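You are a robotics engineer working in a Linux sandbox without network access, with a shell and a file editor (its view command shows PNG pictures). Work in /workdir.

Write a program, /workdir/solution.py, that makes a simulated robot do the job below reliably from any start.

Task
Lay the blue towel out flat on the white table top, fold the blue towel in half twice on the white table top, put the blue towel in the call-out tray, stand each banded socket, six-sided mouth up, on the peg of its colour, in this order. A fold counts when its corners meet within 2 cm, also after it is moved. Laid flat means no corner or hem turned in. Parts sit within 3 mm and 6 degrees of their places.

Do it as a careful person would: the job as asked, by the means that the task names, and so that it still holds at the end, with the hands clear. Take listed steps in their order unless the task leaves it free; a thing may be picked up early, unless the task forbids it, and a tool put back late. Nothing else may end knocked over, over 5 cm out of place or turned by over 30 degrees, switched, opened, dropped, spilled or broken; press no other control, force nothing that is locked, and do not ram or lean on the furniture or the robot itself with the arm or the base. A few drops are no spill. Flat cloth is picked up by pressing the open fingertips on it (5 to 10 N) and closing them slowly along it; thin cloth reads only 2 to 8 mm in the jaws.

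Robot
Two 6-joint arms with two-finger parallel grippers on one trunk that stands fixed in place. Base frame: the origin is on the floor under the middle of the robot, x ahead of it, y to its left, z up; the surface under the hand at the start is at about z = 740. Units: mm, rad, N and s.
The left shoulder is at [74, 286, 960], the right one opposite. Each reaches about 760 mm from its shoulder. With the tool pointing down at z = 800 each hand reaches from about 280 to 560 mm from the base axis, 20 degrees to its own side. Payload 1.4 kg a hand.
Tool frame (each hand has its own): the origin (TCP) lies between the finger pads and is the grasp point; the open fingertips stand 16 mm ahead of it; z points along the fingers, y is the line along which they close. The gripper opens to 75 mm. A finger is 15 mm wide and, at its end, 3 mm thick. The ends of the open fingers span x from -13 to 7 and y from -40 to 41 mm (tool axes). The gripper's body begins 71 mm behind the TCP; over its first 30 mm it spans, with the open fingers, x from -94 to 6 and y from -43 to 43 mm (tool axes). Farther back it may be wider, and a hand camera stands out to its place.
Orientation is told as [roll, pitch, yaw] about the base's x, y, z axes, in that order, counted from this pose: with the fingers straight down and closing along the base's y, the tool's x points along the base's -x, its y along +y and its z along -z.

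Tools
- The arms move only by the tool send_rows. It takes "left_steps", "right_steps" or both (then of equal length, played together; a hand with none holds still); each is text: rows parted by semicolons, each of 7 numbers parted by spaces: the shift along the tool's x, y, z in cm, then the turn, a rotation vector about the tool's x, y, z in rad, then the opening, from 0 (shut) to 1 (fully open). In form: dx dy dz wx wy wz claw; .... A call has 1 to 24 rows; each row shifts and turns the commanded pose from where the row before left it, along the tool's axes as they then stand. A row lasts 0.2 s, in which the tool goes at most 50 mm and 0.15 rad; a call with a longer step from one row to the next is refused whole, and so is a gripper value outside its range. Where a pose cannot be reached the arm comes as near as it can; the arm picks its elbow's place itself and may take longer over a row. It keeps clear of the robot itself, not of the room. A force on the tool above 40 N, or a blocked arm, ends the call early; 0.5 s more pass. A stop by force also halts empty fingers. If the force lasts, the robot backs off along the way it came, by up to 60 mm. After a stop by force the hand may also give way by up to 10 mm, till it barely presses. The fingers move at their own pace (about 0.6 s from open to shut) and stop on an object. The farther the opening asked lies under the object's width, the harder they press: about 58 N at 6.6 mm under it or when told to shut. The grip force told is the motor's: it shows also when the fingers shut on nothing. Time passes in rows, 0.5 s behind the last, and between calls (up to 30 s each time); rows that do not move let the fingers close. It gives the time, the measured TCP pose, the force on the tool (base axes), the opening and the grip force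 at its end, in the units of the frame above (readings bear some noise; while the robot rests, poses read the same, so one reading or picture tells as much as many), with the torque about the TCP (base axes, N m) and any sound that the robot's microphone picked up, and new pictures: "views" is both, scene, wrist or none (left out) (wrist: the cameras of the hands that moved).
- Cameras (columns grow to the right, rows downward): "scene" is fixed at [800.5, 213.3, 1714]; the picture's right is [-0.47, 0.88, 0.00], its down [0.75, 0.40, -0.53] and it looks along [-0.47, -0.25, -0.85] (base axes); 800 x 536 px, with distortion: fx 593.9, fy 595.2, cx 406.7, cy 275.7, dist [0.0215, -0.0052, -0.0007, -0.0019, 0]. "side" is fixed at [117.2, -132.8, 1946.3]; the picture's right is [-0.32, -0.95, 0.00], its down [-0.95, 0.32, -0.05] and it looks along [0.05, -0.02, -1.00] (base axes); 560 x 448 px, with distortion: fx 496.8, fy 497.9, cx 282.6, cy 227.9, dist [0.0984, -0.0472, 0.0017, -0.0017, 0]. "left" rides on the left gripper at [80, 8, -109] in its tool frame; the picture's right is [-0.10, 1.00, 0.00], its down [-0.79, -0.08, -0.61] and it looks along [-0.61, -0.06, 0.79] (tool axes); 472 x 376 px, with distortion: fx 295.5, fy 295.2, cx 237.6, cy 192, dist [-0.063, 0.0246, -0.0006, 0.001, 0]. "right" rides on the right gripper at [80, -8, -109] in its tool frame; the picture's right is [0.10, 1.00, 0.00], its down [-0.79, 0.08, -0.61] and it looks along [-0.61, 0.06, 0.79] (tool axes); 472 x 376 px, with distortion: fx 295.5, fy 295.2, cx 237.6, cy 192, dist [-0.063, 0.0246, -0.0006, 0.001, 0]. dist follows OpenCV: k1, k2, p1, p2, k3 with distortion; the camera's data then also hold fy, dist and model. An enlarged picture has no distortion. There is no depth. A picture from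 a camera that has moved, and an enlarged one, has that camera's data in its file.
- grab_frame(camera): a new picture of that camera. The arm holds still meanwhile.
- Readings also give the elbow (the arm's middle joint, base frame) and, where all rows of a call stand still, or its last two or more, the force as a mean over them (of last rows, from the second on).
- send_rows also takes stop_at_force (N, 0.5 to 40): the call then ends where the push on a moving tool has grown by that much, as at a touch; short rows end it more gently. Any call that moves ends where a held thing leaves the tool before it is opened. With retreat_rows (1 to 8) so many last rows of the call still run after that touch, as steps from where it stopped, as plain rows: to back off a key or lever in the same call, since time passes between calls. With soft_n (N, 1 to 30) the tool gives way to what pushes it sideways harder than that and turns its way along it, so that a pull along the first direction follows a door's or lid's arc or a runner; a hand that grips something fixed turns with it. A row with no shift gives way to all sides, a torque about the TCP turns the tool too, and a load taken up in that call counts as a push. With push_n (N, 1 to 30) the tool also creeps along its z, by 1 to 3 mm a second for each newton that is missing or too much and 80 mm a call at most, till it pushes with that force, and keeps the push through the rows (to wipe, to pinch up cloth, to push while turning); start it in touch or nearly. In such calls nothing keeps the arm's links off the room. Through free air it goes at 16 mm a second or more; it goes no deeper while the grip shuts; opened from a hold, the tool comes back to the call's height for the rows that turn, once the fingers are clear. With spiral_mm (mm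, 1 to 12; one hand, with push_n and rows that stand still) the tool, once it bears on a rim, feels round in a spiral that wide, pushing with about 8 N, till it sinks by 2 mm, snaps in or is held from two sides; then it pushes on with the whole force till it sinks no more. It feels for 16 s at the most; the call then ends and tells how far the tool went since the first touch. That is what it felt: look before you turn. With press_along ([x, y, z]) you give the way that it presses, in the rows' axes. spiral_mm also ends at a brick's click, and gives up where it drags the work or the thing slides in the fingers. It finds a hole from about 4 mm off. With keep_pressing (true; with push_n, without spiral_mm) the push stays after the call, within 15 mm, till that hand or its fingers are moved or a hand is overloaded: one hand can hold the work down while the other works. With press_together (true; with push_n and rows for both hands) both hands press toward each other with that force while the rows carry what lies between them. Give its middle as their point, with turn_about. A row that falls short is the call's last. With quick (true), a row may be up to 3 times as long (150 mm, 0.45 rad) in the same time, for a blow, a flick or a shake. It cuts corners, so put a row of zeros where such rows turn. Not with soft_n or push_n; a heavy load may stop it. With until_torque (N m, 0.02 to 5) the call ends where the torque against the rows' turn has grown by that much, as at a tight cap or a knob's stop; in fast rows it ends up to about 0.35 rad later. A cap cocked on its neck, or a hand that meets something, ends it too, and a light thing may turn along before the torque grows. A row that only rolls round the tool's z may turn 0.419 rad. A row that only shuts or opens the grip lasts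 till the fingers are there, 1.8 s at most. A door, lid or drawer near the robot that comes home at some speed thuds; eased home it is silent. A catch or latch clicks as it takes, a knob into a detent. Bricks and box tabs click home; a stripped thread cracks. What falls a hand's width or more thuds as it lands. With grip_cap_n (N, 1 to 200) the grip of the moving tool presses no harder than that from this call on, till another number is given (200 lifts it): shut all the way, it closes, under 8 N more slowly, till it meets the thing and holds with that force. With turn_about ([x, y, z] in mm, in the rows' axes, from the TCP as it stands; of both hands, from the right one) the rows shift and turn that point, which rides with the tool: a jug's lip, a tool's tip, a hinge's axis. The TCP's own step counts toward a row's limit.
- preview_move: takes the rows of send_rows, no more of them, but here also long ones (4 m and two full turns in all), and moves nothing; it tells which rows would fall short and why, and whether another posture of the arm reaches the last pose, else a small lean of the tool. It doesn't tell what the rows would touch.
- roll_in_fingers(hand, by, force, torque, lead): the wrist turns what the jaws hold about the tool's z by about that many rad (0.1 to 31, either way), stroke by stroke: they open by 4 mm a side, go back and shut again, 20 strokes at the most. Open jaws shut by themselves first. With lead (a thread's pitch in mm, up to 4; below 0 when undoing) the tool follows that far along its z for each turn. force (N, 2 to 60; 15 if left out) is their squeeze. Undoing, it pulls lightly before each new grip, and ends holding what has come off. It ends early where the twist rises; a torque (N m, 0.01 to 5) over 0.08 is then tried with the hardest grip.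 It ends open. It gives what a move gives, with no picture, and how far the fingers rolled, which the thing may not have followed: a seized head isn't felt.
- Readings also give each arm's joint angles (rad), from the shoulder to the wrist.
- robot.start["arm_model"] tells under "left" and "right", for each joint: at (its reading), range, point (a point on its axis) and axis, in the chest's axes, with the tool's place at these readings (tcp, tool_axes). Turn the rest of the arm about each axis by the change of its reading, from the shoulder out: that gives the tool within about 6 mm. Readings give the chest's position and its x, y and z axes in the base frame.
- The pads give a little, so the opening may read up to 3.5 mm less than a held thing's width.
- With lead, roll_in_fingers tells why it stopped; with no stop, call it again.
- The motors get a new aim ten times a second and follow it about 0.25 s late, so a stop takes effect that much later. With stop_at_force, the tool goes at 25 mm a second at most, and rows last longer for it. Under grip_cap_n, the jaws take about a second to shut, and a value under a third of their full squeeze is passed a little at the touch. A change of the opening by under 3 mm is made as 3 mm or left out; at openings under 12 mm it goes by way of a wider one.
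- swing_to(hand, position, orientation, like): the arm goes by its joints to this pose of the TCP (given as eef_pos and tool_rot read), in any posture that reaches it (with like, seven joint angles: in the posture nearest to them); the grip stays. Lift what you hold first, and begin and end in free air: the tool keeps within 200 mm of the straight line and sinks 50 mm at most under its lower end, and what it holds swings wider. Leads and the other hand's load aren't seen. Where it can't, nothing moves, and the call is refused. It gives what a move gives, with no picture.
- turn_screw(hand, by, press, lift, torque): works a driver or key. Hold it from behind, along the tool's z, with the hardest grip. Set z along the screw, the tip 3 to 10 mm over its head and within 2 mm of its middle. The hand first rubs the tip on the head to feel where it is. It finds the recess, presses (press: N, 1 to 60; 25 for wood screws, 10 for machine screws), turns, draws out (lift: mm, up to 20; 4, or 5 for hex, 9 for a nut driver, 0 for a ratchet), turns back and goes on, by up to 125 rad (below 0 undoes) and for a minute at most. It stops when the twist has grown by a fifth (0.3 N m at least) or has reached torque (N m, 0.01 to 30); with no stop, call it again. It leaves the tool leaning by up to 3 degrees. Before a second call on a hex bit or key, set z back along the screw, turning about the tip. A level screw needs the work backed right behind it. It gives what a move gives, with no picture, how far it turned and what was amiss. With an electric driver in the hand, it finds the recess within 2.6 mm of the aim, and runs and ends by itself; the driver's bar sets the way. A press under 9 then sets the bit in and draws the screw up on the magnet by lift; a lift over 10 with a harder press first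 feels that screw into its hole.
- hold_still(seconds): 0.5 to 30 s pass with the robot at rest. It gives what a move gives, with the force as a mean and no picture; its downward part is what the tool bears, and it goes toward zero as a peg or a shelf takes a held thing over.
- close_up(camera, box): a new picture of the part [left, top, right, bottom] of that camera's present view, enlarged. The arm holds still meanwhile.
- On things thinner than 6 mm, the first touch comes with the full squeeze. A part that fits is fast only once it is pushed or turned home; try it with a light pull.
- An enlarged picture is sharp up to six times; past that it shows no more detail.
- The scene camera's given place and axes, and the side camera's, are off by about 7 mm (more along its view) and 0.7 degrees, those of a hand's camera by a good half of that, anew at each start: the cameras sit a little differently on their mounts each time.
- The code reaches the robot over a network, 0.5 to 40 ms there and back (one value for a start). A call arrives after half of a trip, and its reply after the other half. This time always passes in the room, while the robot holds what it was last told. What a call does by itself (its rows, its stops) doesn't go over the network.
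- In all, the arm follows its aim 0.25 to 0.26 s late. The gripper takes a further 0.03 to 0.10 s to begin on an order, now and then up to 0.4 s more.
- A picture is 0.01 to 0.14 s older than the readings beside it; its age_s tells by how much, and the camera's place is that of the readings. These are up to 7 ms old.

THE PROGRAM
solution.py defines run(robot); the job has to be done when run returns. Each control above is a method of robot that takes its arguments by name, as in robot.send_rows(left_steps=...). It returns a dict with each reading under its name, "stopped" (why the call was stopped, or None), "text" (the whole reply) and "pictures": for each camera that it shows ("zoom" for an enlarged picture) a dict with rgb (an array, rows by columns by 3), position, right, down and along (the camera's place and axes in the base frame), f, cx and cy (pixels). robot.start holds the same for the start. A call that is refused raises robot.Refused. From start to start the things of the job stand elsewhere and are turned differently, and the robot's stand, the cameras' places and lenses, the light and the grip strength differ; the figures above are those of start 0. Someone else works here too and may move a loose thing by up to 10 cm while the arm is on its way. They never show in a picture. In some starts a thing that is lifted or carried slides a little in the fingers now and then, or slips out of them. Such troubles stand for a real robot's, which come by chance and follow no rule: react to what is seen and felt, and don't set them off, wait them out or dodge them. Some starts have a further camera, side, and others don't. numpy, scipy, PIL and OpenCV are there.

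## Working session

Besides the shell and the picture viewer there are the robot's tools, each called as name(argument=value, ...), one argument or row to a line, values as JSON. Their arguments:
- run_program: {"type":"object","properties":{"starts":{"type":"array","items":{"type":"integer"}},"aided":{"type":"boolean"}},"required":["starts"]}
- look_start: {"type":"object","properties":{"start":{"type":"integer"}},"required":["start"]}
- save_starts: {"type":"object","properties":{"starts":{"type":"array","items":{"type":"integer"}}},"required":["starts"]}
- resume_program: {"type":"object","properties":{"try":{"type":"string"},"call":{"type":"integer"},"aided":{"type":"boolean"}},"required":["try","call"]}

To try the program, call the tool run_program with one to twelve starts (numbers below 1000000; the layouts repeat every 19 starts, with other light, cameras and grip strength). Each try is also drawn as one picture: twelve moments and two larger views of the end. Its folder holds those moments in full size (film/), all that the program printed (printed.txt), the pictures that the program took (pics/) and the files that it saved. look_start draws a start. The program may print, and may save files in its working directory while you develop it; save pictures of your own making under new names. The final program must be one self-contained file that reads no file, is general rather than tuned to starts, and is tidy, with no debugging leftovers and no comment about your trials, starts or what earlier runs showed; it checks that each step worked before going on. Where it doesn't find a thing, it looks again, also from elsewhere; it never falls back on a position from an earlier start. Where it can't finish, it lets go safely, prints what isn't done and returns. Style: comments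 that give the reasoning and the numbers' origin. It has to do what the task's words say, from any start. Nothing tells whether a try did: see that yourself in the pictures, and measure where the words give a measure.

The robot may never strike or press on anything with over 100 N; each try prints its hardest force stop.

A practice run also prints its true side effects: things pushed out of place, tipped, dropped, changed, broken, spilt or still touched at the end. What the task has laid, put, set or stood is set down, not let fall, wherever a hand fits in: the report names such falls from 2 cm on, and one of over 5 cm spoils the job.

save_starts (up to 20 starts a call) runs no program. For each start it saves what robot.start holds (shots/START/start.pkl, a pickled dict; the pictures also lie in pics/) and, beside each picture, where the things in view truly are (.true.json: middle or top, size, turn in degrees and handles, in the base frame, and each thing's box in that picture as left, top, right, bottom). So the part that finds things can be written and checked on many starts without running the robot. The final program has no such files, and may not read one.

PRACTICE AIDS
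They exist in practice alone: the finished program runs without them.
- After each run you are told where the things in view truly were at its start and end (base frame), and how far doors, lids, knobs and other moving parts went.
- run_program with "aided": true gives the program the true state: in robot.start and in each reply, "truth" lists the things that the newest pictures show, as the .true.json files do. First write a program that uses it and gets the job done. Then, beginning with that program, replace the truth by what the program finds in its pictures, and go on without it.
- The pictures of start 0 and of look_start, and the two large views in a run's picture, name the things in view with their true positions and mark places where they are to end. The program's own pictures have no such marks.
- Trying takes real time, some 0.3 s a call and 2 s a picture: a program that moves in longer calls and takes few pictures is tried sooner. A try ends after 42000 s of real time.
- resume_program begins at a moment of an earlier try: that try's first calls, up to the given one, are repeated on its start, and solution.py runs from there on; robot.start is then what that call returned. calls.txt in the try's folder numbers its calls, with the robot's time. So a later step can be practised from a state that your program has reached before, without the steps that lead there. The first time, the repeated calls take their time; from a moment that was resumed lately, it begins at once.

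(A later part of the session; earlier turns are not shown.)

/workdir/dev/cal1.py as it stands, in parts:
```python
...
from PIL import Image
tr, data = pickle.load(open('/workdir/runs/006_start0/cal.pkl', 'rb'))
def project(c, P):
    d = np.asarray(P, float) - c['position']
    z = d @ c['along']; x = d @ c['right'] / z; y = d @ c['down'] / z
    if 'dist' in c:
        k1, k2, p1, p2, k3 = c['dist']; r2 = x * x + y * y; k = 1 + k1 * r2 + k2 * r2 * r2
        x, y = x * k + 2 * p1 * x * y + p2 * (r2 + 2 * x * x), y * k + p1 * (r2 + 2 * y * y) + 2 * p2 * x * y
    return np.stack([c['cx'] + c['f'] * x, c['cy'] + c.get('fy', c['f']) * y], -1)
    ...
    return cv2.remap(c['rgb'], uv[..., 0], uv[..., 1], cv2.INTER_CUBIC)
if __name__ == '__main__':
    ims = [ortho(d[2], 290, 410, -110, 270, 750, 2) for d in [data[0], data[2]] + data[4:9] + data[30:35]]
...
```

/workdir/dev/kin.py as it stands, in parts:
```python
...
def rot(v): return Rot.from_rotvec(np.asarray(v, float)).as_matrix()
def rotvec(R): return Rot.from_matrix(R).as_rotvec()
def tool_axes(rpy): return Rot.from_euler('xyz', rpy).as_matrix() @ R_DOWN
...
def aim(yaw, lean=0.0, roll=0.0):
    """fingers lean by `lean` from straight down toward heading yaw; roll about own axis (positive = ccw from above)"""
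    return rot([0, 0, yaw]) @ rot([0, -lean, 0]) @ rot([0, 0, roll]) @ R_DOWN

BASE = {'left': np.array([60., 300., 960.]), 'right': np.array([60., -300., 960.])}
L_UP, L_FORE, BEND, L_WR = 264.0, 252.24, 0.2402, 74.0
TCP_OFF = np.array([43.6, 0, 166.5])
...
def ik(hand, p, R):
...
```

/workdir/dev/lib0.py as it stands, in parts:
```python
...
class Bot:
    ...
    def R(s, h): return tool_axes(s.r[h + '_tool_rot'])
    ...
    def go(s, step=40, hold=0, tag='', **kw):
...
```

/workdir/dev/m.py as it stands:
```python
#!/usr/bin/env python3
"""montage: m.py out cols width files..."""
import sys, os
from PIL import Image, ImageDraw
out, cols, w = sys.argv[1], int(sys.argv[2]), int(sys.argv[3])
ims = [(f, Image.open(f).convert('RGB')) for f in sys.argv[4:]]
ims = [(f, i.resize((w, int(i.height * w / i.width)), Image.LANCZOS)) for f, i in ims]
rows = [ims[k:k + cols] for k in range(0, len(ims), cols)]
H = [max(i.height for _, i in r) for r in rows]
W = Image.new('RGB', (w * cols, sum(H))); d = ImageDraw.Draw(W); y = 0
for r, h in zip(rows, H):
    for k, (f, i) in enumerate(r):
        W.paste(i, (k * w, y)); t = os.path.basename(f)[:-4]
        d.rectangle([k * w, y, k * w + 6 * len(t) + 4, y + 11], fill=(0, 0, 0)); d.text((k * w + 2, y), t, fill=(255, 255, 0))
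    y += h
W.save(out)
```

View /workdir/tmp/a.png

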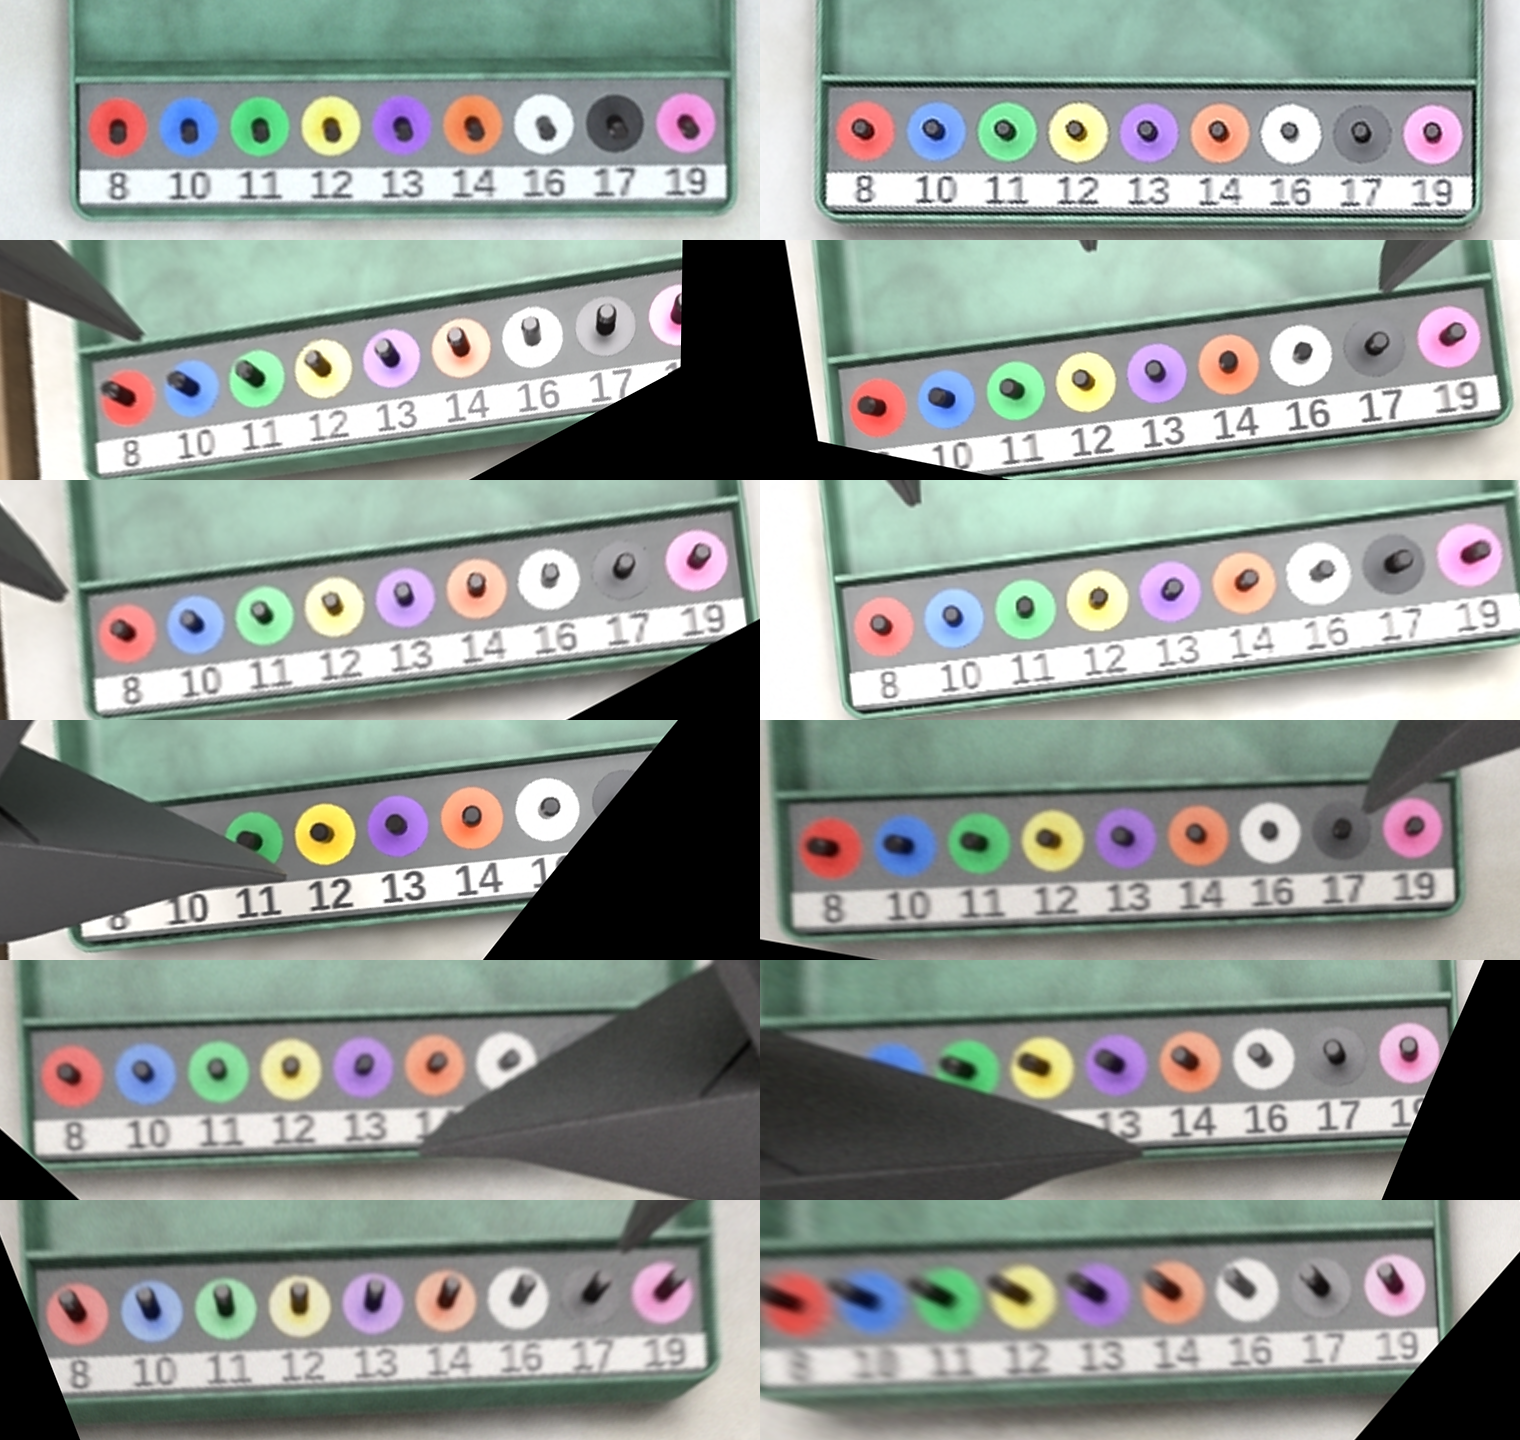

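```bash
cd /workdir; cat > dev/cal2.py <<'EOF'
import pickle, numpy as np, cv2, sys
from scipy.optimize import least_squares
from kin import *
class Cam:
    def __init__(s, pic, p=None, R=None):
        s.pic = pic; s.rgb = pic['rgb']
        s.p = np.array(pic['position'], float) if p is None else p
        if R is None:
            U, _, V = np.linalg.svd(np.stack([pic['right'], pic['down'], pic['along']], 1)); R = U @ V
        s.R = R
    def moved(s, x, about): 
        Q = rot(x[3:6]); return Cam(s.pic, about + Q @ (s.p - about) + x[:3], Q @ s.R)
    def px(s, P):
        c = s.pic; d = (np.asarray(P, float) - s.p) @ s.R
        z = np.maximum(d[..., 2], 1); x = d[..., 0] / z; y = d[..., 1] / z
        if 'dist' in c:
            k1, k2, p1, p2, k3 = c['dist']; r2 = np.minimum(x * x + y * y, 1.5); k = 1 + k1 * r2 + k2 * r2 * r2
            x, y = x * k + 2 * p1 * x * y + p2 * (r2 + 2 * x * x), y * k + p1 * (r2 + 2 * y * y) + 2 * p2 * x * y
        return np.stack([c['cx'] + c['f'] * x, c['cy'] + c.get('fy', c['f']) * y], -1)
    def at(s, P, img=None):
        uv = s.px(P).astype(np.float32); sh = uv.shape[:-1]; uv = uv.reshape(sh[0], -1, 2)
        img = s.rgb.astype(np.float32) if img is None else img
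        return cv2.remap(img, uv[..., 0], uv[..., 1], cv2.INTER_LINEAR, borderValue=(np.nan,) * 4).reshape(*sh, -1)
COL = np.array([(220,70,60),(80,130,220),(70,190,110),(240,225,110),(160,110,215),(235,140,80),(240,240,240),(75,75,78),(235,130,205)], float)
G = dict(pitch=35.5, r=14.7, s0=22.0, s1=38.0)
def coarse(cam, o):
    a = np.radians(np.arange(-10, 11, 1.0)); best = None
    g = np.arange(-220, 221, 2.0); X, Y = np.meshgrid(g, g, indexing='ij')
    im = np.nan_to_num(cam.at(o + np.stack([X, Y, 0 * X], -1)), nan=120)
    f = lambda im: np.stack([im[..., 0] - im[..., 1], im[..., 2] - im[..., 1], 0.5 * im.mean(-1)], -1).astype(np.float32)
    F = f(im)
    for t in a:
        gx, gy = np.meshgrid(np.arange(-60, 61, 2.0), np.arange(-166, 167, 2.0), indexing='ij')
        u = gx * np.cos(t) + gy * np.sin(t); v = -gx * np.sin(t) + gy * np.cos(t)
        T = np.full(gx.shape + (3,), 120.); T[(u < -22)] = 235; m = (u > -38) & (u < 22) & (abs(v) < 160)
        for k in range(9):
            d = np.hypot(u, v - (4 - k) * 35.5); T[d < 14.7] = COL[k]; T[d < 5] = 60
        T = f(T); T -= T[m].mean(0); T[~m] = 0
        r = cv2.matchTemplate(F, T, cv2.TM_CCORR); i = np.unravel_index(r.argmax(), r.shape)
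        if best is None or r[i] > best[0]: best = r[i], g[i[0]] + 60, g[i[1]] + 166, t
    _, x, y, t = best; Q = rot([0, 0, -t])
    return Cam(cam.pic, o + Q @ (cam.p - o - [x, y, 0]), Q @ cam.R)
def model(G):
    a = np.linspace(0, 2 * np.pi, 28, endpoint=False); n = np.stack([np.cos(a), np.sin(a), 0 * a], 1)
    P, N, D = [], [], []
    for k in range(9):
        P.append([0, (4 - k) * G['pitch'], 0] + G['r'] * n); N.append(n); d = COL[k] - 120; D.append(np.tile(-d / np.linalg.norm(d), (len(a), 1)))
    v = np.arange(-150, 151, 6.0)
    P.append(np.stack([0 * v - G['s0'], v, 0 * v], 1)); N.append(np.tile([-1., 0, 0], (len(v), 1))); D.append(np.full((len(v), 3), 0.577))
    return map(np.vstack, (P, N, D))
def edges(cam, o, reach):
    P, N, D = model(G); P = P + o
    t = np.arange(-reach - 1, reach + 1.01, 0.25)
    prof = (cam.at(P[:, None] + N[:, None] * t[:, None]) * D[:, None]).sum(-1)
    from scipy.ndimage import gaussian_filter1d as gf
    gr = np.nan_to_num(gf(prof, 2.5, order=1, axis=1)); gr[:, :4] = gr[:, -4:] = 0
    i = np.clip(gr.argmax(1), 1, len(t) - 2); k = np.arange(len(P)); a, b, c = gr[k, i - 1], gr[k, i], gr[k, i + 1]
    off = t[i] + 0.25 * np.clip(0.5 * (a - c) / np.minimum(a - 2 * b + c, -1e-6), -1, 1)
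    ok = (b > 2.5) & (abs(off) < reach - 0.3)
    E = P + N * off[:, None]; uv = cam.px(E)
    tg = cam.px(E + np.cross([0, 0, 1], N) * 0.5) - uv; tg /= np.linalg.norm(tg, axis=1, keepdims=True)
    return ok, uv, np.stack([tg[:, 1], -tg[:, 0]], 1)
def refine(cam, o):
    for reach in (6, 4, 2.5, 1.5):
        ok, uv, n = edges(cam, o, reach); P = next(iter(model(G))) + o
        f = lambda x: ((cam.moved(x, o).px(P[ok]) - uv[ok]) * n[ok]).sum(1)
        r = least_squares(f, np.zeros(6), loss='soft_l1' if reach > 3 else 'cauchy', f_scale=0.4, x_scale=[1, 1, 1, .005, .005, .005]); cam = cam.moved(r.x, o)
    return cam, (ok, uv, n), np.median(abs(r.fun)), (abs(r.fun) < 0.7).sum()
if __name__ == '__main__':
    out = {}
    for run in ('006_start0', '006_start1'):
        tr, data = pickle.load(open(f'/workdir/runs/{run}/cal.pkl', 'rb'))
        o = np.array([356., 80, 752]); res = []
        for h, r, pic in data:
            c0 = Cam(pic); c, obs, med, n = refine(coarse(c0, o), o)
            res.append((h, r, c0, c, obs, med, n))
            if len(res) % 4 == 1: print(h, np.round(c.p - c0.p, 1), np.round(np.degrees(rotvec(c.R @ c0.R.T)), 2), round(med, 2), n)
        out[run] = [(h, r, c0.pic, c.p, c.R, obs, med, n) for h, r, c0, c, obs, med, n in res]
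    pickle.dump(out, open('/workdir/tmp/cal2.pkl', 'wb'))
EOF
cd dev; time python3 cal2.py
```

```text
fix [ 50.5   2.9 -17.3] [ 0.18  2.43 -0.58] 0.16 298
left [-9.4  5.5 -8.6] [ 3.97 -1.85 -5.98] 0.15 203
left [-19.2  -1.5 -12.6] [ 3.73 -4.22 -5.75] 0.18 140
left [-22.5   6.5 -18.2] [ 3.72 -5.99 -5.46] 0.21 268
left [8.4 1.2 3.3] [ 3.87 -2.37 -5.48] 0.17 217
left [-16.8   0.1  -8. ] [ 2.94 -2.24 -6.44] 0.15 158
left [-4.8  6.7 -8.6] [ 3.77 -4.   -5.46] 0.2 228
left [-8.9  6.5 -7.1] [ 3.24 -4.95 -6.11] 0.24 213
right [-9.6  0.7 -3.1] [-1.04 -0.82 -2.75] 0.13 164
right [-2.3  6.9 -7.5] [-1.24 -1.31 -2.75] 0.15 209
right [-2.   6.1 -4.7] [-1.58 -1.07 -2.74] 0.14 224
right [-11.   -6.    1.9] [-1.06  0.94 -2.21] 0.21 205
right [-11.7  -6.2   4. ] [-1.59  0.29 -2.81] 0.28 179
right [-10.4  -0.2   1.8] [-1.17 -0.38 -2.74] 0.14 254
fix [ 46.8   2.  -22. ] [0.27 2.58 0.16] 0.18 302
left [-21.7  -2.9 -14. ] [-0.94 -5.4  -1.48] 0.23 246
left [-35.5  -3.1 -11.7] [ 0.32 -8.96 -1.28] 0.19 147
left [-28.1   0.6 -17.6] [-0.59 -6.43 -1.32] 0.19 268
left [-10.9  -1.   -9. ] [-0.26 -5.85 -1.25] 0.17 236
left [-19.7  -3.8  -5.3] [-1.15 -4.99 -1.6 ] 0.14 156
left [-16.3   1.5 -17.2] [-0.67 -5.89 -1.21] 0.24 237
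left [-21.1  -0.2 -17.5] [-0.95 -6.36 -1.3 ] 0.17 244
right [-3.4 -2.3 -2.7] [-3.83 -1.58 -1.  ] 0.13 185
right [ -0.8   0.5 -13.2] [-3.41 -2.4  -0.48] 0.14 196
right [ -1.9   2.1 -10.8] [-3.68 -2.02 -0.65] 0.12 242
right [ 21.5 -54.1  34.2] [-2.4  12.72 -0.28] 0.17 78
right [  6.1 -42.8  -2.6] [0.09 3.35 0.01] 0.18 83
right [-7.1 -1.   2.7] [-4.23 -1.16 -0.84] 0.18 262
real	0m20.270s
user	0m20.093s
sys	0m0.281s
```

```bash
cd /workdir/dev; cat > cal3.py <<'EOF'
from cal2 import *
import cal2
out = pickle.load(open('/workdir/tmp/cal2.pkl', 'rb'))
def fk(hand, q):
    R = rot([0, 0, q[0]]); p = BASE[hand] + R @ [20, 0, 0]; pts = []; ax = []
    pts.append(p); ax.append(R[:, 1]); R = R @ rot([0, q[1], 0]); p = p + R @ [0, 0, L_UP]
    pts.append(p); ax.append(R[:, 1]); R = R @ rot([0, q[2], 0]); p = p + R @ rot([0, -BEND, 0]) @ [0, 0, L_FORE]
    pts.append(p); ax.append(R[:, 1]); R = R @ rot([0, q[3], 0]); p = p + R @ [0, 0, L_WR]
    pts.append(p); ax.append(-R[:, 0]); R = R @ rot([-q[4], 0, 0]); pts.append(p); ax.append(R[:, 2]); R = R @ rot([0, 0, q[5]])
    return p + R @ TCP_OFF, R, np.array([BASE[hand]] + pts), np.array([[0, 0, 1.]] + ax)
def torques(hand, q):
    p, R, pts, ax = fk(hand, q)
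    m = [(1.4, (pts[1] + pts[2]) / 2, 1), (1.0, (pts[2] + pts[3]) / 2, 2), (0.45, pts[3] * .3 + .7 * pts[4], 3), (0.35, pts[4] + R @ [0, 0, 20], 4), (0.6, pts[4] + R @ [5, 0, 85], 5)]
    return np.array([sum(np.cross(c - pts[j], [0, 0, -9.81 * w]) @ ax[j] for w, c, k in m if k >= j) / 1000 for j in range(6)])
if __name__ == '__main__':
  sets = []
  for run, res in out.items():
    for h in ('left', 'right'):
        v = []
        for hh, r, pic, p, R, obs, med, n in res:
            if hh != h or n < 135: continue
            pt, Rt = np.array(r[h + '_eef_pos']), tool_axes(r[h + '_tool_rot']); q = ik(h, pt, Rt); c0 = Cam(pic)
            f = fk(h, q); assert np.abs(f[0] - pt).max() < 1e-3 and np.abs(f[1] - Rt).max() < 1e-5
            v.append((q, torques(h, q), Rt.T @ (c0.p - pt), Rt.T @ c0.R, pic, obs))
        sets.append((run, h, v))
  def pts(g):
    P = next(iter(model(dict(pitch=g[3], r=g[4], s0=g[5])))); P[252:, 2] += g[6]
    return P + g[:3]
  for mode in ('off', 'off+sag', 'off+sag+link'):
    NP = 6 + 6 + 5 + 6
    def cams(x, h, v):
        for q, tau, cp, cR, pic, obs in v:
            dq = x[:6].copy()
            if 'sag' in mode: dq[1:] += x[12:17] * tau[1:]
            p, R, _, _ = fk(h, q + dq)
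            if 'link' in mode:
                Q = rot(x[20:23]); p = BASE[h] + Q @ (p - BASE[h]) + x[17:20]; R = Q @ R
            yield Cam(pic, p + R @ (cp + x[6:9]), R @ rot(x[9:12]) @ cR), obs
    sig = np.r_[[.05] * 6, [3] * 3, [.005] * 3, [.02] * 5, [3] * 3, [0.01] * 3]
    def f(X):
        P = pts(X[:7]); rr = []
        for i, (run, h, v) in enumerate(sets):
            x = X[7 + i * NP:7 + (i + 1) * NP]
            for c, (ok, uv, n) in cams(x, h, v): rr.append(((c.px(P[ok]) - uv[ok]) * n[ok]).sum(1)[::2])
            rr.append(x / sig * 2)
        return np.concatenate(rr)
    X = np.r_[356, 80, 752, 35.5, 14.7, 22, 0, np.zeros(NP * 4)] if mode == 'off' else X
    for fs in ((5, 1) if mode == 'off' else (0.7,)):
        r = least_squares(f, X, loss='soft_l1', f_scale=fs, x_scale=np.r_[[1] * 7, np.tile(sig, 4)], max_nfev=12); X = r.x
    print(mode, 'med px', np.median(abs(r.fun)), 'geom', np.round(X[:7], 2))
    for i, (run, h, v) in enumerate(sets):
        x = X[7 + i * NP:7 + (i + 1) * NP]
        print('  ', run, h, 'dq', np.round(np.degrees(x[:6]), 2), 'cam', np.round(x[6:9], 1), np.round(np.degrees(x[9:12]), 2), 'sag', np.round(np.degrees(x[12:17]), 2), np.round(x[17:20], 1), np.round(np.degrees(x[20:23]), 2))
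EOF
time python3 cal3.py
```

```text
off med px 0.6461765443638157 geom [3.5193e+02 7.9170e+01 7.5254e+02 3.5460e+01 1.4590e+01 2.0820e+01
 3.1000e-01]
   006_start0 left dq [-1.77 -0.25  1.56 -1.58  3.52  4.25] cam [-1.4 -2.6 -3.9] [-0.77  0.17  0.08] sag [-0. -0. -0. -0.  0.] [ 0.  0. -0.] [-0. -0.  0.]
   006_start0 right dq [-0.82  1.53  0.32 -0.06  0.45  1.94] cam [ -0.1   4.5 -10.3] [ 0.51  0.11 -0.02] sag [ 0.  0.  0. -0. -0.] [0. 0. 0.] [-0.  0. -0.]
   006_start1 left dq [-1.62  1.04  1.01 -3.51  0.76 -0.21] cam [ 1.1  9.2 -8.1] [ 0.37  0.16 -0.01] sag [-0.  0. -0. -0. -0.] [0. 0. 0.] [ 0.  0. -0.]
   006_start1 right dq [-0.16  0.61  1.53  0.06 -2.95  0.32] cam [-1.2  1.6 -5. ] [-0.68  0.42 -0.05] sag [0. 0. 0. 0. 0.] [0. 0. 0.] [0. 0. 0.]
off+sag med px 0.4570574015971689 geom [3.5385e+02 8.0420e+01 7.5708e+02 3.5350e+01 1.4560e+01 2.0880e+01
 5.0000e-01]
   006_start0 left dq [-1.56  1.14 -0.56 -0.46  3.65  4.49] cam [-0.3  0.7 -5.5] [-0.16 -0.18  0.01] sag [-0.07  0.13  0.07 -1.54  0.12] [ 0. -0. -0.] [0. 0. 0.]
   006_start0 right dq [-0.91  0.17 -0.12  0.04  0.41  1.75] cam [-1.3  5.7 -9. ] [ 0.73  0.33 -0.03] sag [ 0.07  0.08  0.53 -0.21 -0.01] [ 0. -0.  0.] [ 0.  0. -0.]
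   006_start1 left dq [-1.21 -1.77  2.16 -4.08  0.69  0.26] cam [-0.1  5.7 -7.5] [-0.21  0.33  0.  ] sag [ 0.14  0.03 -0.17  0.4  -0.24] [-0.  0.  0.] [0. 0. 0.]
   006_start1 right dq [-0.43  1.26 -2.34  0.98 -2.82 -0.03] cam [ 0.1  3.4 -5.5] [-0.4   0.19 -0.03] sag [-0.01  0.47  0.68 -1.73 -0.  ] [0. 0. 0.] [0. 0. 0.]
off+sag+link med px 0.39657610870226273 geom [3.5393e+02 7.9720e+01 7.6066e+02 3.5220e+01 1.4530e+01 2.0810e+01
 3.3000e-01]
   006_start0 left dq [-0.8  -1.01 -0.33 -0.03  3.75  5.16] cam [-0.8  0.4 -7. ] [-0.22 -0.11  0.  ] sag [ 0.11  0.2   0.46 -1.01  0.08] [ 1.4 -6.9 -0.7] [-0.21  0.17 -0.03]
   006_start0 right dq [-1.05 -1.91  0.41  0.43  0.4   1.65] cam [-0.9  4.9 -8.1] [ 0.53  0.19 -0.02] sag [ 0.13  0.04  0.62 -0.29  0.13] [-1.3  3.3 -0.8] [-0.86 -0.08 -0.03]
   006_start1 left dq [-0.47 -1.06  0.98 -3.89  0.76  0.92] cam [-0.1  5.1 -5. ] [-0.3   0.25  0.  ] sag [ 0.1   0.08  0.17 -0.13 -0.11] [-9.1 -2.5  0.8] [ 0.11 -0.63 -0.02]
   006_start1 right dq [-0.04  0.56 -0.11  1.57 -2.8   0.55] cam [ 0.2  1.3 -3.5] [-0.83  0.16 -0.01] sag [0.09 0.16 1.   0.79 0.18] [4.1 3.6 0.7] [ 0.44 -1.35 -0.  ]
real	0m38.010s
user	0m43.473s
sys	0m0.248s
```

```bash
cd /workdir
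cat > dev/t1.py <<'EOF'
from cal2 import *
from PIL import Image, ImageDraw
W = Image.new('RGB', (1600, 800)); k = 0
for i in range(10):
    s = pickle.load(open(f'../shots/{i}/start.pkl', 'rb'))
    for h in ('left', 'right'):
        c = Cam(s['pictures'][h]); p = np.array(s[h + '_eef_pos']); R = tool_axes(s[h + '_tool_rot'])
        if i < 4: print(i, h, np.round(R.T @ (c.p - p), 1), np.round(R.T @ c.R, 3)[:, 2], c.pic['f'], c.pic['cx'], c.pic['cy'], c.rgb.shape)
        for y in (-38.5, 38.5):
            uv = c.px(p + R @ [0, y, 16]); u, v = uv.round().astype(int)
            im = Image.fromarray(c.rgb).crop((u - 20, v - 20, u + 20, v + 20)).resize((200, 160), Image.BICUBIC); d = ImageDraw.Draw(im); d.ellipse([98, 78, 102, 82], fill='red')
            W.paste(im, ((k % 8) * 200, (k // 8) * 160)); k += 1
W.save('../tmp/a.png')
EOF
cd dev; python3 t1.py
cat > probe5.py <<'EOF'
import pickle
def run(robot):
    b = Bot(robot); data = []
    for Rl, g in ((aim(0), 1.0), (aim(0), 0.0), (aim(-1.5), 0.3), (aim(-0.75), 0.3)):
        b.go(left=([400, 100, 900], Rl, g), right=([410, -80, 790], aim(1.57, 1.1)), hold=3, views='wrist')
        z = robot.close_up(camera='right', box=[140, 60, 340, 220]); data.append((b.r, z['pictures']['zoom']))
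        z = robot.close_up(camera='left', box=[136, 90, 336, 250]); data.append((b.r, z['pictures']['zoom']))
    pickle.dump(data, open('f.pkl', 'wb'))
EOF
sed -i 's/right=(\[410, -80, 790\], aim(1.57, 1.1))/right=([400, -20, 850], aim(1.3, 1.0))/' probe5.py
cat kin.py lib0.py probe5.py > ../solution.py
```

```text
0 left [  80.5    7.4 -109.3] [-0.609 -0.059  0.791] 295.5 237.6 192.0 (376, 472, 3)
0 right [  81.2   -7.6 -109.3] [-0.61  0.06  0.79] 295.5 237.6 192.0 (376, 472, 3)
1 left [  80.9    8.4 -109.2] [-0.609 -0.06   0.791] 295.5 237.6 192.0 (376, 472, 3)
1 right [  80.1   -7.2 -109.4] [-0.608  0.06   0.791] 295.5 237.6 192.0 (376, 472, 3)
2 left [  82.3    7.7 -108.1] [-0.609 -0.06   0.791] 295.5 237.6 192.0 (376, 472, 3)
2 right [  81.    -7.6 -109.1] [-0.609  0.06   0.791] 295.5 237.6 192.0 (376, 472, 3)
3 left [  80.8    7.5 -109.2] [-0.61 -0.06  0.79] 295.5 237.6 192.0 (376, 472, 3)
3 right [  81.1   -7.4 -109. ] [-0.608  0.059  0.791] 295.5 237.6 192.0 (376, 472, 3)
```

View /workdir/tmp/a.png

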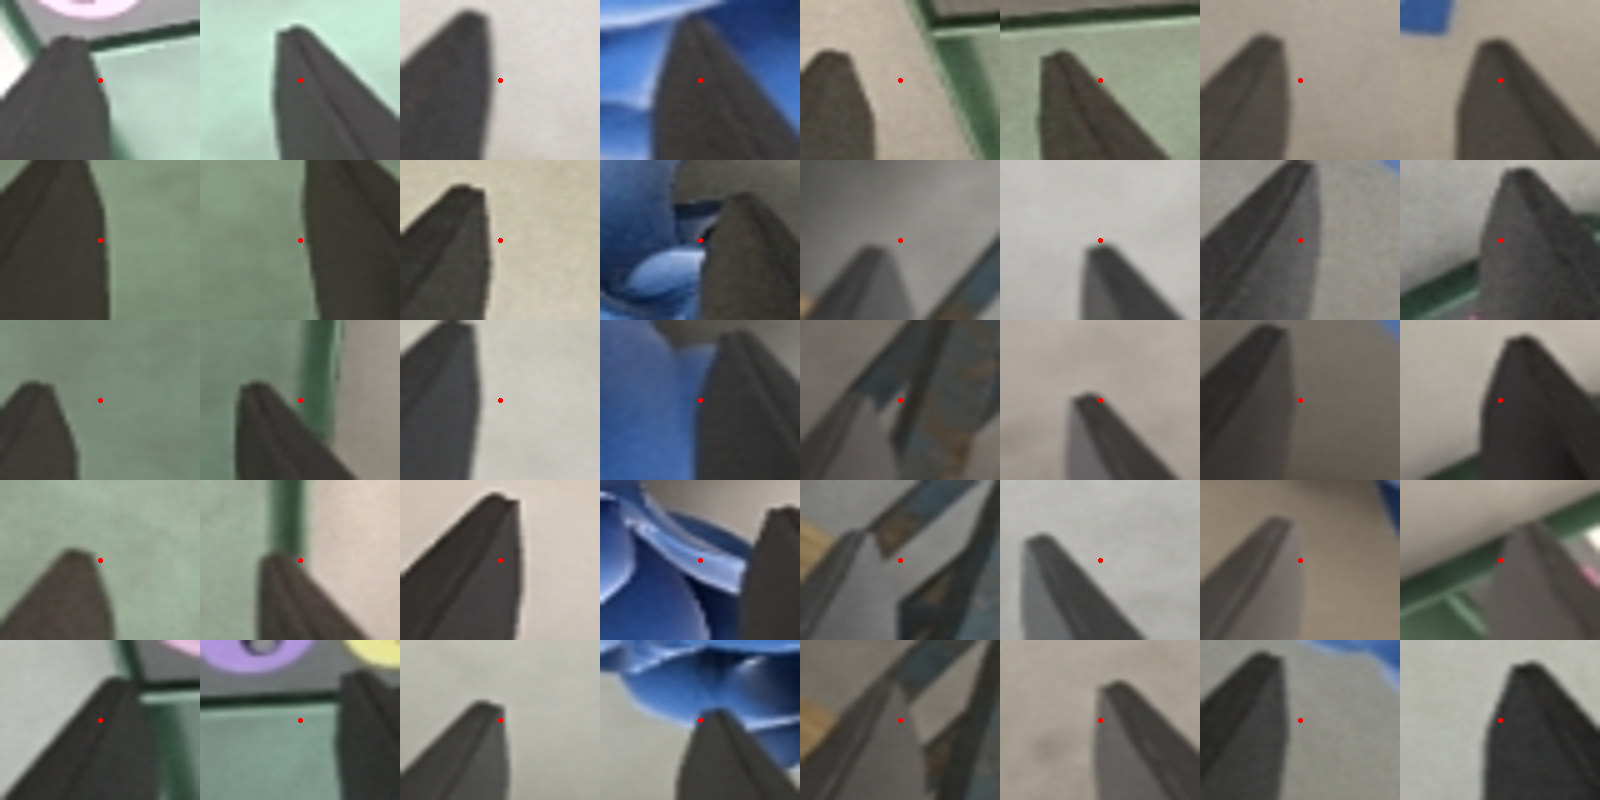

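run_program(
  starts=[2],
)

```text
start 2: the program ran to its end; ended at 11 s after 12 calls; force stops 0; side effects: none; picture: runs/007_start2/film.png
truly, at the start (base frame, mm): blue towel middle [380.0, 92.0, 767.0], its own corners [[462.0, 195.0, 753.0], [400.0, 82.0, 741.0], [299.0, -4.0, 742.0], [324.0, 102.0, 741.0]], 16% lying open; white table top top [500.0, -170.0, 740.0], turned 90.0 degrees; call-out tray top [479.0, 380.0, 744.0], turned -90.0 degrees; red banded socket middle [196.0, 151.0, 755.0], turned 7.0 degrees; blue banded socket middle [246.0, 448.0, 755.0], turned 126.0 degrees; green banded socket middle [198.0, 424.0, 755.0], turned -66.0 degrees; yellow banded socket middle [247.0, 384.0, 755.0], turned -179.0 degrees; purple banded socket middle [266.0, 524.0, 755.0], turned -11.0 degrees; orange banded socket middle [204.0, 477.0, 755.0], turned -163.0 degrees; white banded socket middle [264.0, 282.0, 755.0], turned -129.0 degrees; black banded socket middle [192.0, 309.0, 755.0], turned 75.0 degrees; pink banded socket middle [246.0, 113.0, 755.0], turned -145.0 degrees; call-out tray middle [445.0, 380.0, 754.0], turned -90.0 degrees
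truly, at the end (base frame, mm): blue towel middle [380.0, 92.0, 767.0], its own corners [[462.0, 195.0, 753.0], [400.0, 82.0, 741.0], [299.0, -4.0, 742.0], [324.0, 102.0, 741.0]], 16% lying open; white table top top [500.0, -170.0, 740.0], turned 90.0 degrees; call-out tray top [479.0, 380.0, 744.0], turned -90.0 degrees; red banded socket middle [196.0, 151.0, 755.0], turned 7.0 degrees; blue banded socket middle [246.0, 448.0, 755.0], turned 126.0 degrees; green banded socket middle [198.0, 424.0, 755.0], turned -66.0 degrees; yellow banded socket middle [247.0, 384.0, 755.0], turned -179.0 degrees; purple banded socket middle [266.0, 524.0, 755.0], turned -11.0 degrees; orange banded socket middle [204.0, 477.0, 755.0], turned -163.0 degrees; white banded socket middle [264.0, 282.0, 755.0], turned -129.0 degrees; black banded socket middle [192.0, 309.0, 755.0], turned 75.0 degrees; pink banded socket middle [246.0, 113.0, 755.0], turned -145.0 degrees; call-out tray middle [445.0, 380.0, 754.0], turned -90.0 degrees
1  l [399.4, 98.4,902.1] F[-3.2, 2.1,-1. ] o75.0 g0 | r [400.5,-21.3,849.6] F[-2.1,-1.5, 1. ] o75.0 g0 clk 3.8 real 3.4 
2  l [400.4,100.9,899.4] F[-2. , 1.9,-1. ] o0.0 g43 | r [400.5,-19.2,849.9] F[-0.1, 0.2, 0.7] o75.0 g0 clk 5.2 real 1.3 
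3  l [399.5,100.3,898.3] F[-1.1, 0.6,-0.7] o22.1 g0 | r [398.9,-20.7,849.4] F[ 1.4, 0.1,-0.5] o75.0 g0 clk 8.7 real 2.5 
4  l [399.3, 99.1,900.4] F[ 3.4,-2.1, 0.2] o22.1 g0 | r [399.1,-18.6,850.5] F[-0.4, 0.2,-1.5] o75.0 g0 clk 11.1 real 1.9
```

```bash
cd /workdir/runs/007_start2/pics; ../../../dev/m.py /workdir/tmp/a.png 4 400 $(ls *_zoom.png)
```

```text
(no output)
```

View /workdir/tmp/a.png

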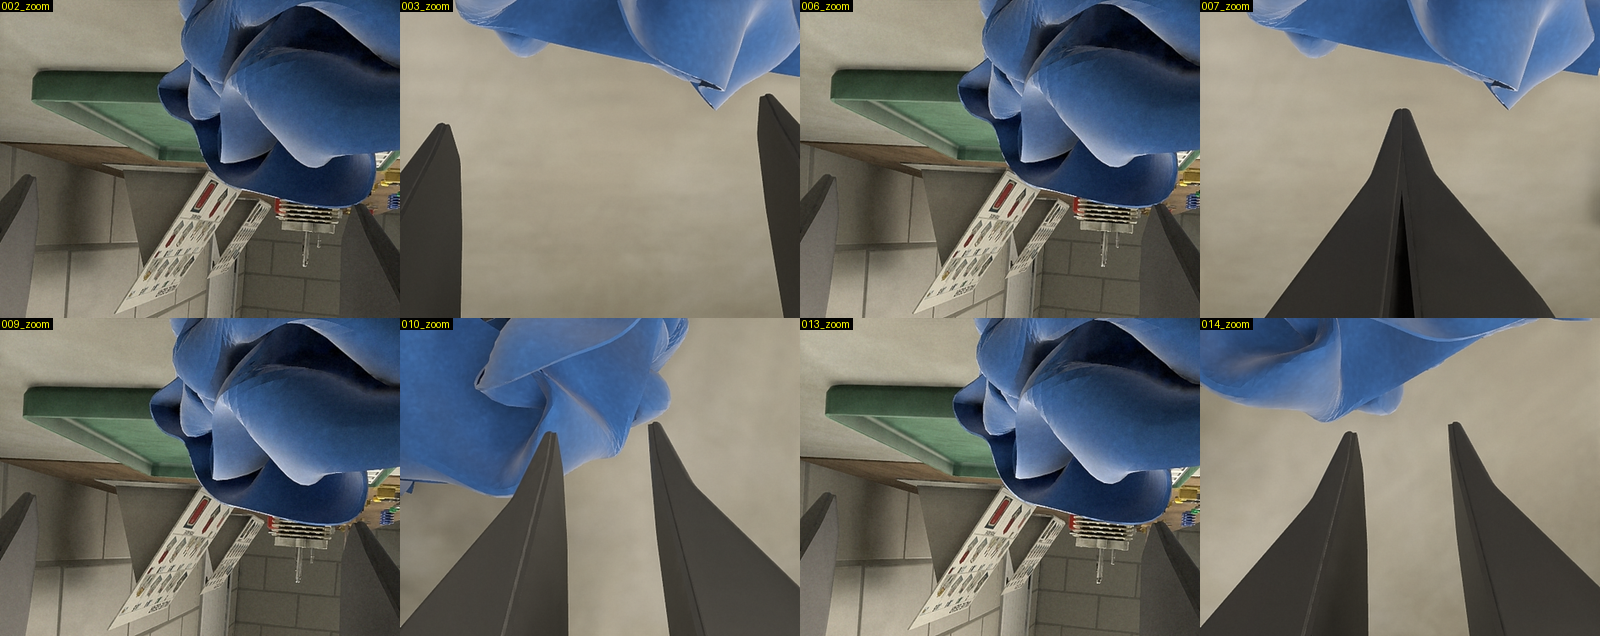

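```bash
cd /workdir/dev; cat > t2.py <<'EOF'
from cal2 import *
for run in ('006_start0','006_start1'):
  tr, data = pickle.load(open(f'/workdir/runs/{run}/cal.pkl', 'rb'))
  for h in ('left','right'):
    P=[];Q=[]
    for hh,r,pic in data:
        if hh!=h: continue
        c=Cam(pic); R=tool_axes(r[h+'_tool_rot']); P.append(R.T@(c.p-r[h+'_eef_pos'])); Q.append(rotvec(R.T@c.R))
    print(h,np.mean(P,0).round(2),np.std(P,0).round(2),np.mean(Q,0).round(4),np.std(Q,0).round(4))
EOF
python3 t2.py
python3 - <<'EOF'
s=open('cal3.py').read()
s=s.replace("pt, Rt = np.array(r[h + '_eef_pos']), tool_axes(r[h + '_tool_rot']); q = ik(h, pt, Rt); c0 = Cam(pic)","c0 = Cam(pic); mp, mR = MOUNT[h]; Rt = c0.R @ mR.T; pt = c0.p - Rt @ mp; q = ik(h, pt, Rt)")
s=s.replace("if __name__","""MOUNT = {}
for h in ('left', 'right'):
    P = []; Q = []
    for res in out.values():
        for hh, r, pic, *_ in res:
            if hh == h:
                c = Cam(pic); R = tool_axes(r[h + '_tool_rot']); P.append(R.T @ (c.p - r[h + '_eef_pos'])); Q.append(rotvec(R.T @ c.R))
    MOUNT[h] = np.mean(P, 0), rot(np.mean(Q, 0))
if __name__""")
s=s.replace("max_nfev=12","max_nfev=25")
open('cal3.py','w').write(s)
EOF
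python3 cal3.py
```

```text
left [  80.36    7.31 -109.28] [0.43 0.35 0.28] [-0.4968 -0.5469  1.6021] [0.001  0.0008 0.0008]
right [  80.76   -7.56 -109.32] [0.25 0.53 0.21] [-0.5343 -0.4834  1.416 ] [0.0009 0.0007 0.0007]
left [  80.49    8.14 -109.42] [0.26 0.35 0.21] [-0.4955 -0.5467  1.6019] [0.0011 0.001  0.0007]
right [  79.84   -7.32 -109.12] [0.37 0.27 0.26] [-0.5329 -0.4829  1.4163] [0.0011 0.0009 0.0007]
off med px 0.6451557564359447 geom [3.5196e+02 7.9150e+01 7.5256e+02 3.5460e+01 1.4590e+01 2.0820e+01
 3.1000e-01]
   006_start0 left dq [-1.77 -0.24  1.57 -1.58  3.52  4.29] cam [-1.4 -2.8 -4. ] [-0.77  0.17  0.04] sag [0. 0. 0. 0. 0.] [-0. -0.  0.] [ 0.  0. -0.]
   006_start0 right dq [-0.83  1.52  0.33 -0.07  0.45  1.93] cam [ -0.1   4.6 -10.4] [ 0.52  0.11 -0.02] sag [ 0. -0.  0. -0. -0.] [ 0.  0. -0.] [ 0. -0. -0.]
   006_start1 left dq [-1.61  1.03  1.02 -3.52  0.75 -0.19] cam [ 1.1  9.1 -8.1] [ 0.36  0.15 -0.03] sag [ 0.  0. -0. -0. -0.] [-0. -0. -0.] [-0. -0.  0.]
   006_start1 right dq [-0.16  0.61  1.52  0.07 -2.95  0.29] cam [-1.2  1.7 -5. ] [-0.69  0.42 -0.02] sag [0. 0. 0. 0. 0.] [0. 0. 0.] [0. 0. 0.]
off+sag med px 0.4577089561573764 geom [3.5385e+02 8.0400e+01 7.5708e+02 3.5350e+01 1.4560e+01 2.0880e+01
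 5.1000e-01]
   006_start0 left dq [-1.55  1.15 -0.58 -0.45  3.65  4.5 ] cam [-0.3  0.7 -5.5] [-0.15 -0.18 -0.  ] sag [-0.07  0.13  0.07 -1.49  0.12] [-0. -0.  0.] [-0.  0. -0.]
   006_start0 right dq [-0.91  0.17 -0.11  0.03  0.41  1.73] cam [-1.3  5.8 -9. ] [ 0.73  0.34 -0.01] sag [ 0.07  0.08  0.53 -0.21 -0.01] [-0.  0.  0.] [-0.  0.  0.]
   006_start1 left dq [-1.21 -1.76  2.16 -4.08  0.68  0.27] cam [-0.1  5.6 -7.6] [-0.22  0.33 -0.02] sag [ 0.14  0.03 -0.17  0.38 -0.24] [-0.  0.  0.] [ 0. -0. -0.]
   006_start1 right dq [-0.43  1.24 -2.4   0.96 -2.83 -0.04] cam [ 0.1  3.4 -5.5] [-0.4   0.19 -0.02] sag [-0.01  0.49  0.65 -1.73 -0.  ] [0. 0. 0.] [0. 0. 0.]
off+sag+link med px 0.3996045332089681 geom [3.5388e+02 7.9720e+01 7.6066e+02 3.5220e+01 1.4530e+01 2.0810e+01
 3.5000e-01]
   006_start0 left dq [-0.8  -1.01 -0.35 -0.02  3.74  5.15] cam [-0.8  0.4 -6.8] [-0.21 -0.11  0.  ] sag [ 0.11  0.21  0.46 -0.93  0.08] [ 1.3 -6.9 -0.8] [-0.22  0.15 -0.03]
   006_start0 right dq [-1.04 -1.92  0.44  0.42  0.4   1.65] cam [-0.9  4.9 -8. ] [ 0.54  0.19 -0.01] sag [ 0.13  0.04  0.62 -0.25  0.13] [-1.2  3.4 -0.8] [-0.85 -0.08 -0.03]
   006_start1 left dq [-0.46 -1.07  0.99 -3.89  0.76  0.94] cam [-0.2  5.1 -5.1] [-0.3   0.26 -0.01] sag [ 0.1   0.08  0.17 -0.15 -0.11] [-9.1 -2.6  0.8] [ 0.1  -0.63 -0.02]
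   006_start1 right dq [-0.07  0.59 -0.27  1.56 -2.8   0.53] cam [ 0.2  1.3 -3.4] [-0.83  0.16 -0.01] sag [0.09 0.19 0.97 0.81 0.18] [3.9 3.7 0.8] [ 0.47 -1.36 -0.  ]
```

```bash
cd /workdir/dev; python3 - <<'EOF'
s=open('cal3.py').read()
s=s.replace("""        v = []
""","""        v = []; qp = None
""")
s=s.replace("if hh != h or n < 135: continue","if hh != h: continue")
s=s.replace("            v.append((q, torques(h, q),","            sg = np.sign(q - qp) if qp is not None else 0 * q; qp = q\n            if n >= 135: v.append((q, (torques(h, q), sg),")
s=s.replace("NP = 6 + 6 + 5 + 6","NP = 6 + 6 + 5 + 6 + 12")
s=s.replace("dq[1:] += x[12:17] * tau[1:]","dq[1:] += x[12:17] * tau[0][1:]\n            if 'bl' in mode: dq += x[23:29] * tau[1]\n            if 'gain' in mode: dq += x[29:35] * (q - [0, .5, 1.5, .8, 0, 0])")
s=s.replace("[0.01] * 3]","[0.01] * 3, [0.01] * 6, [0.01] * 6]")
s=s.replace("('off', 'off+sag', 'off+sag+link')","('off', 'off+sag', 'off+sag+bl', 'off+sag+bl+gain')")
s=s.replace("np.round(x[17:20], 1), np.round(np.degrees(x[20:23]), 2))","'bl', np.round(np.degrees(x[23:29]), 2), 'gain', np.round(np.degrees(x[29:35]), 2))")
s=s.replace("if __name__ == '__main__':\n","if __name__ == '__main__':\n  np.set_printoptions(suppress=True, linewidth=250)\n")
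open('cal4.py','w').write(s)
EOF
python3 cal4.py | tail -10
```

```text
off+sag+bl med px 0.3769083272535366 geom [353.26  81.09 755.9   35.11  14.45  20.69   0.38]
   006_start0 left dq [-1.52  1.4  -1.19 -0.48  3.65  4.46] cam [-1.1  1.1 -5.1] [-0.04 -0.19 -0.01] sag [-0.04  0.26  0.01 -1.14  0.06] bl [-0.1  -0.02  0.01  0.   -0.03 -0.03] gain [ 0. -0.  0. -0. -0. -0.]
   006_start0 right dq [-0.75  0.49 -0.32  0.05  0.37  1.89] cam [-2.2  5.4 -7.4] [ 0.63  0.34 -0.01] sag [ 0.06  0.09  0.45 -0.17 -0.  ] bl [-0.05 -0.03  0.01 -0.01 -0.05 -0.02] gain [ 0. -0. -0. -0. -0.  0.]
   006_start1 left dq [-1.17 -1.82  2.   -4.07  0.68  0.28] cam [-0.8  5.8 -5.8] [-0.15  0.33 -0.02] sag [ 0.17  0.08 -0.08  0.8  -0.28] bl [-0.02 -0.    0.02  0.   -0.01 -0.03] gain [-0. -0.  0.  0.  0. -0.]
   006_start1 right dq [-0.21  2.14 -4.21  0.99 -2.83  0.3 ] cam [-1.6  3.2 -5.7] [-0.4   0.3  -0.02] sag [-0.04  0.8   0.15 -2.08 -0.02] bl [-0.12 -0.08 -0.07 -0.03 -0.07 -0.06] gain [0. 0. 0. 0. 0. 0.]
off+sag+bl+gain med px 0.34139591159160293 geom [354.04  82.24 753.16  35.09  14.44  20.72   0.51]
   006_start0 left dq [-1.62  1.38  0.5  -1.76  3.67  4.58] cam [-1.3  0.8 -7.3] [-0.1  -0.07 -0.  ] sag [ 0.    0.02  0.97  0.31 -0.09] bl [-0.04 -0.01  0.01  0.01 -0.   -0.04] gain [-0.52 -0.25  0.07  1.01  0.86 -0.08]
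   006_start0 right dq [-0.49  0.21 -0.48  0.07  0.37  1.95] cam [-1.8  5.  -6.1] [ 0.55  0.24 -0.01] sag [ 0.17  0.01  0.6  -0.49 -0.12] bl [-0.05 -0.04  0.01 -0.01 -0.05 -0.03] gain [-0.28 -0.91  0.07  0.08 -0.41 -0.06]
   006_start1 left dq [-0.66 -1.83  3.16 -4.69  0.76  0.5 ] cam [-0.7  6.1 -4.5] [-0.02  0.33 -0.02] sag [ 0.16 -0.08  0.59  0.75  0.09] bl [-0.04 -0.01  0.02 -0.01 -0.02 -0.  ] gain [0.56 0.06 0.03 0.56 0.18 0.02]
   006_start1 right dq [ 0.51  0.58 -1.63  0.48 -2.89  0.5 ] cam [-1.1  2.5 -8.1] [-0.55  0.22 -0.01] sag [ 0.3   0.08  1.44 -0.36 -0.22] bl [-0.1  -0.06 -0.05 -0.02 -0.06 -0.01] gain [-0.8  -2.08  0.49  1.19  1.01 -0.14]
```

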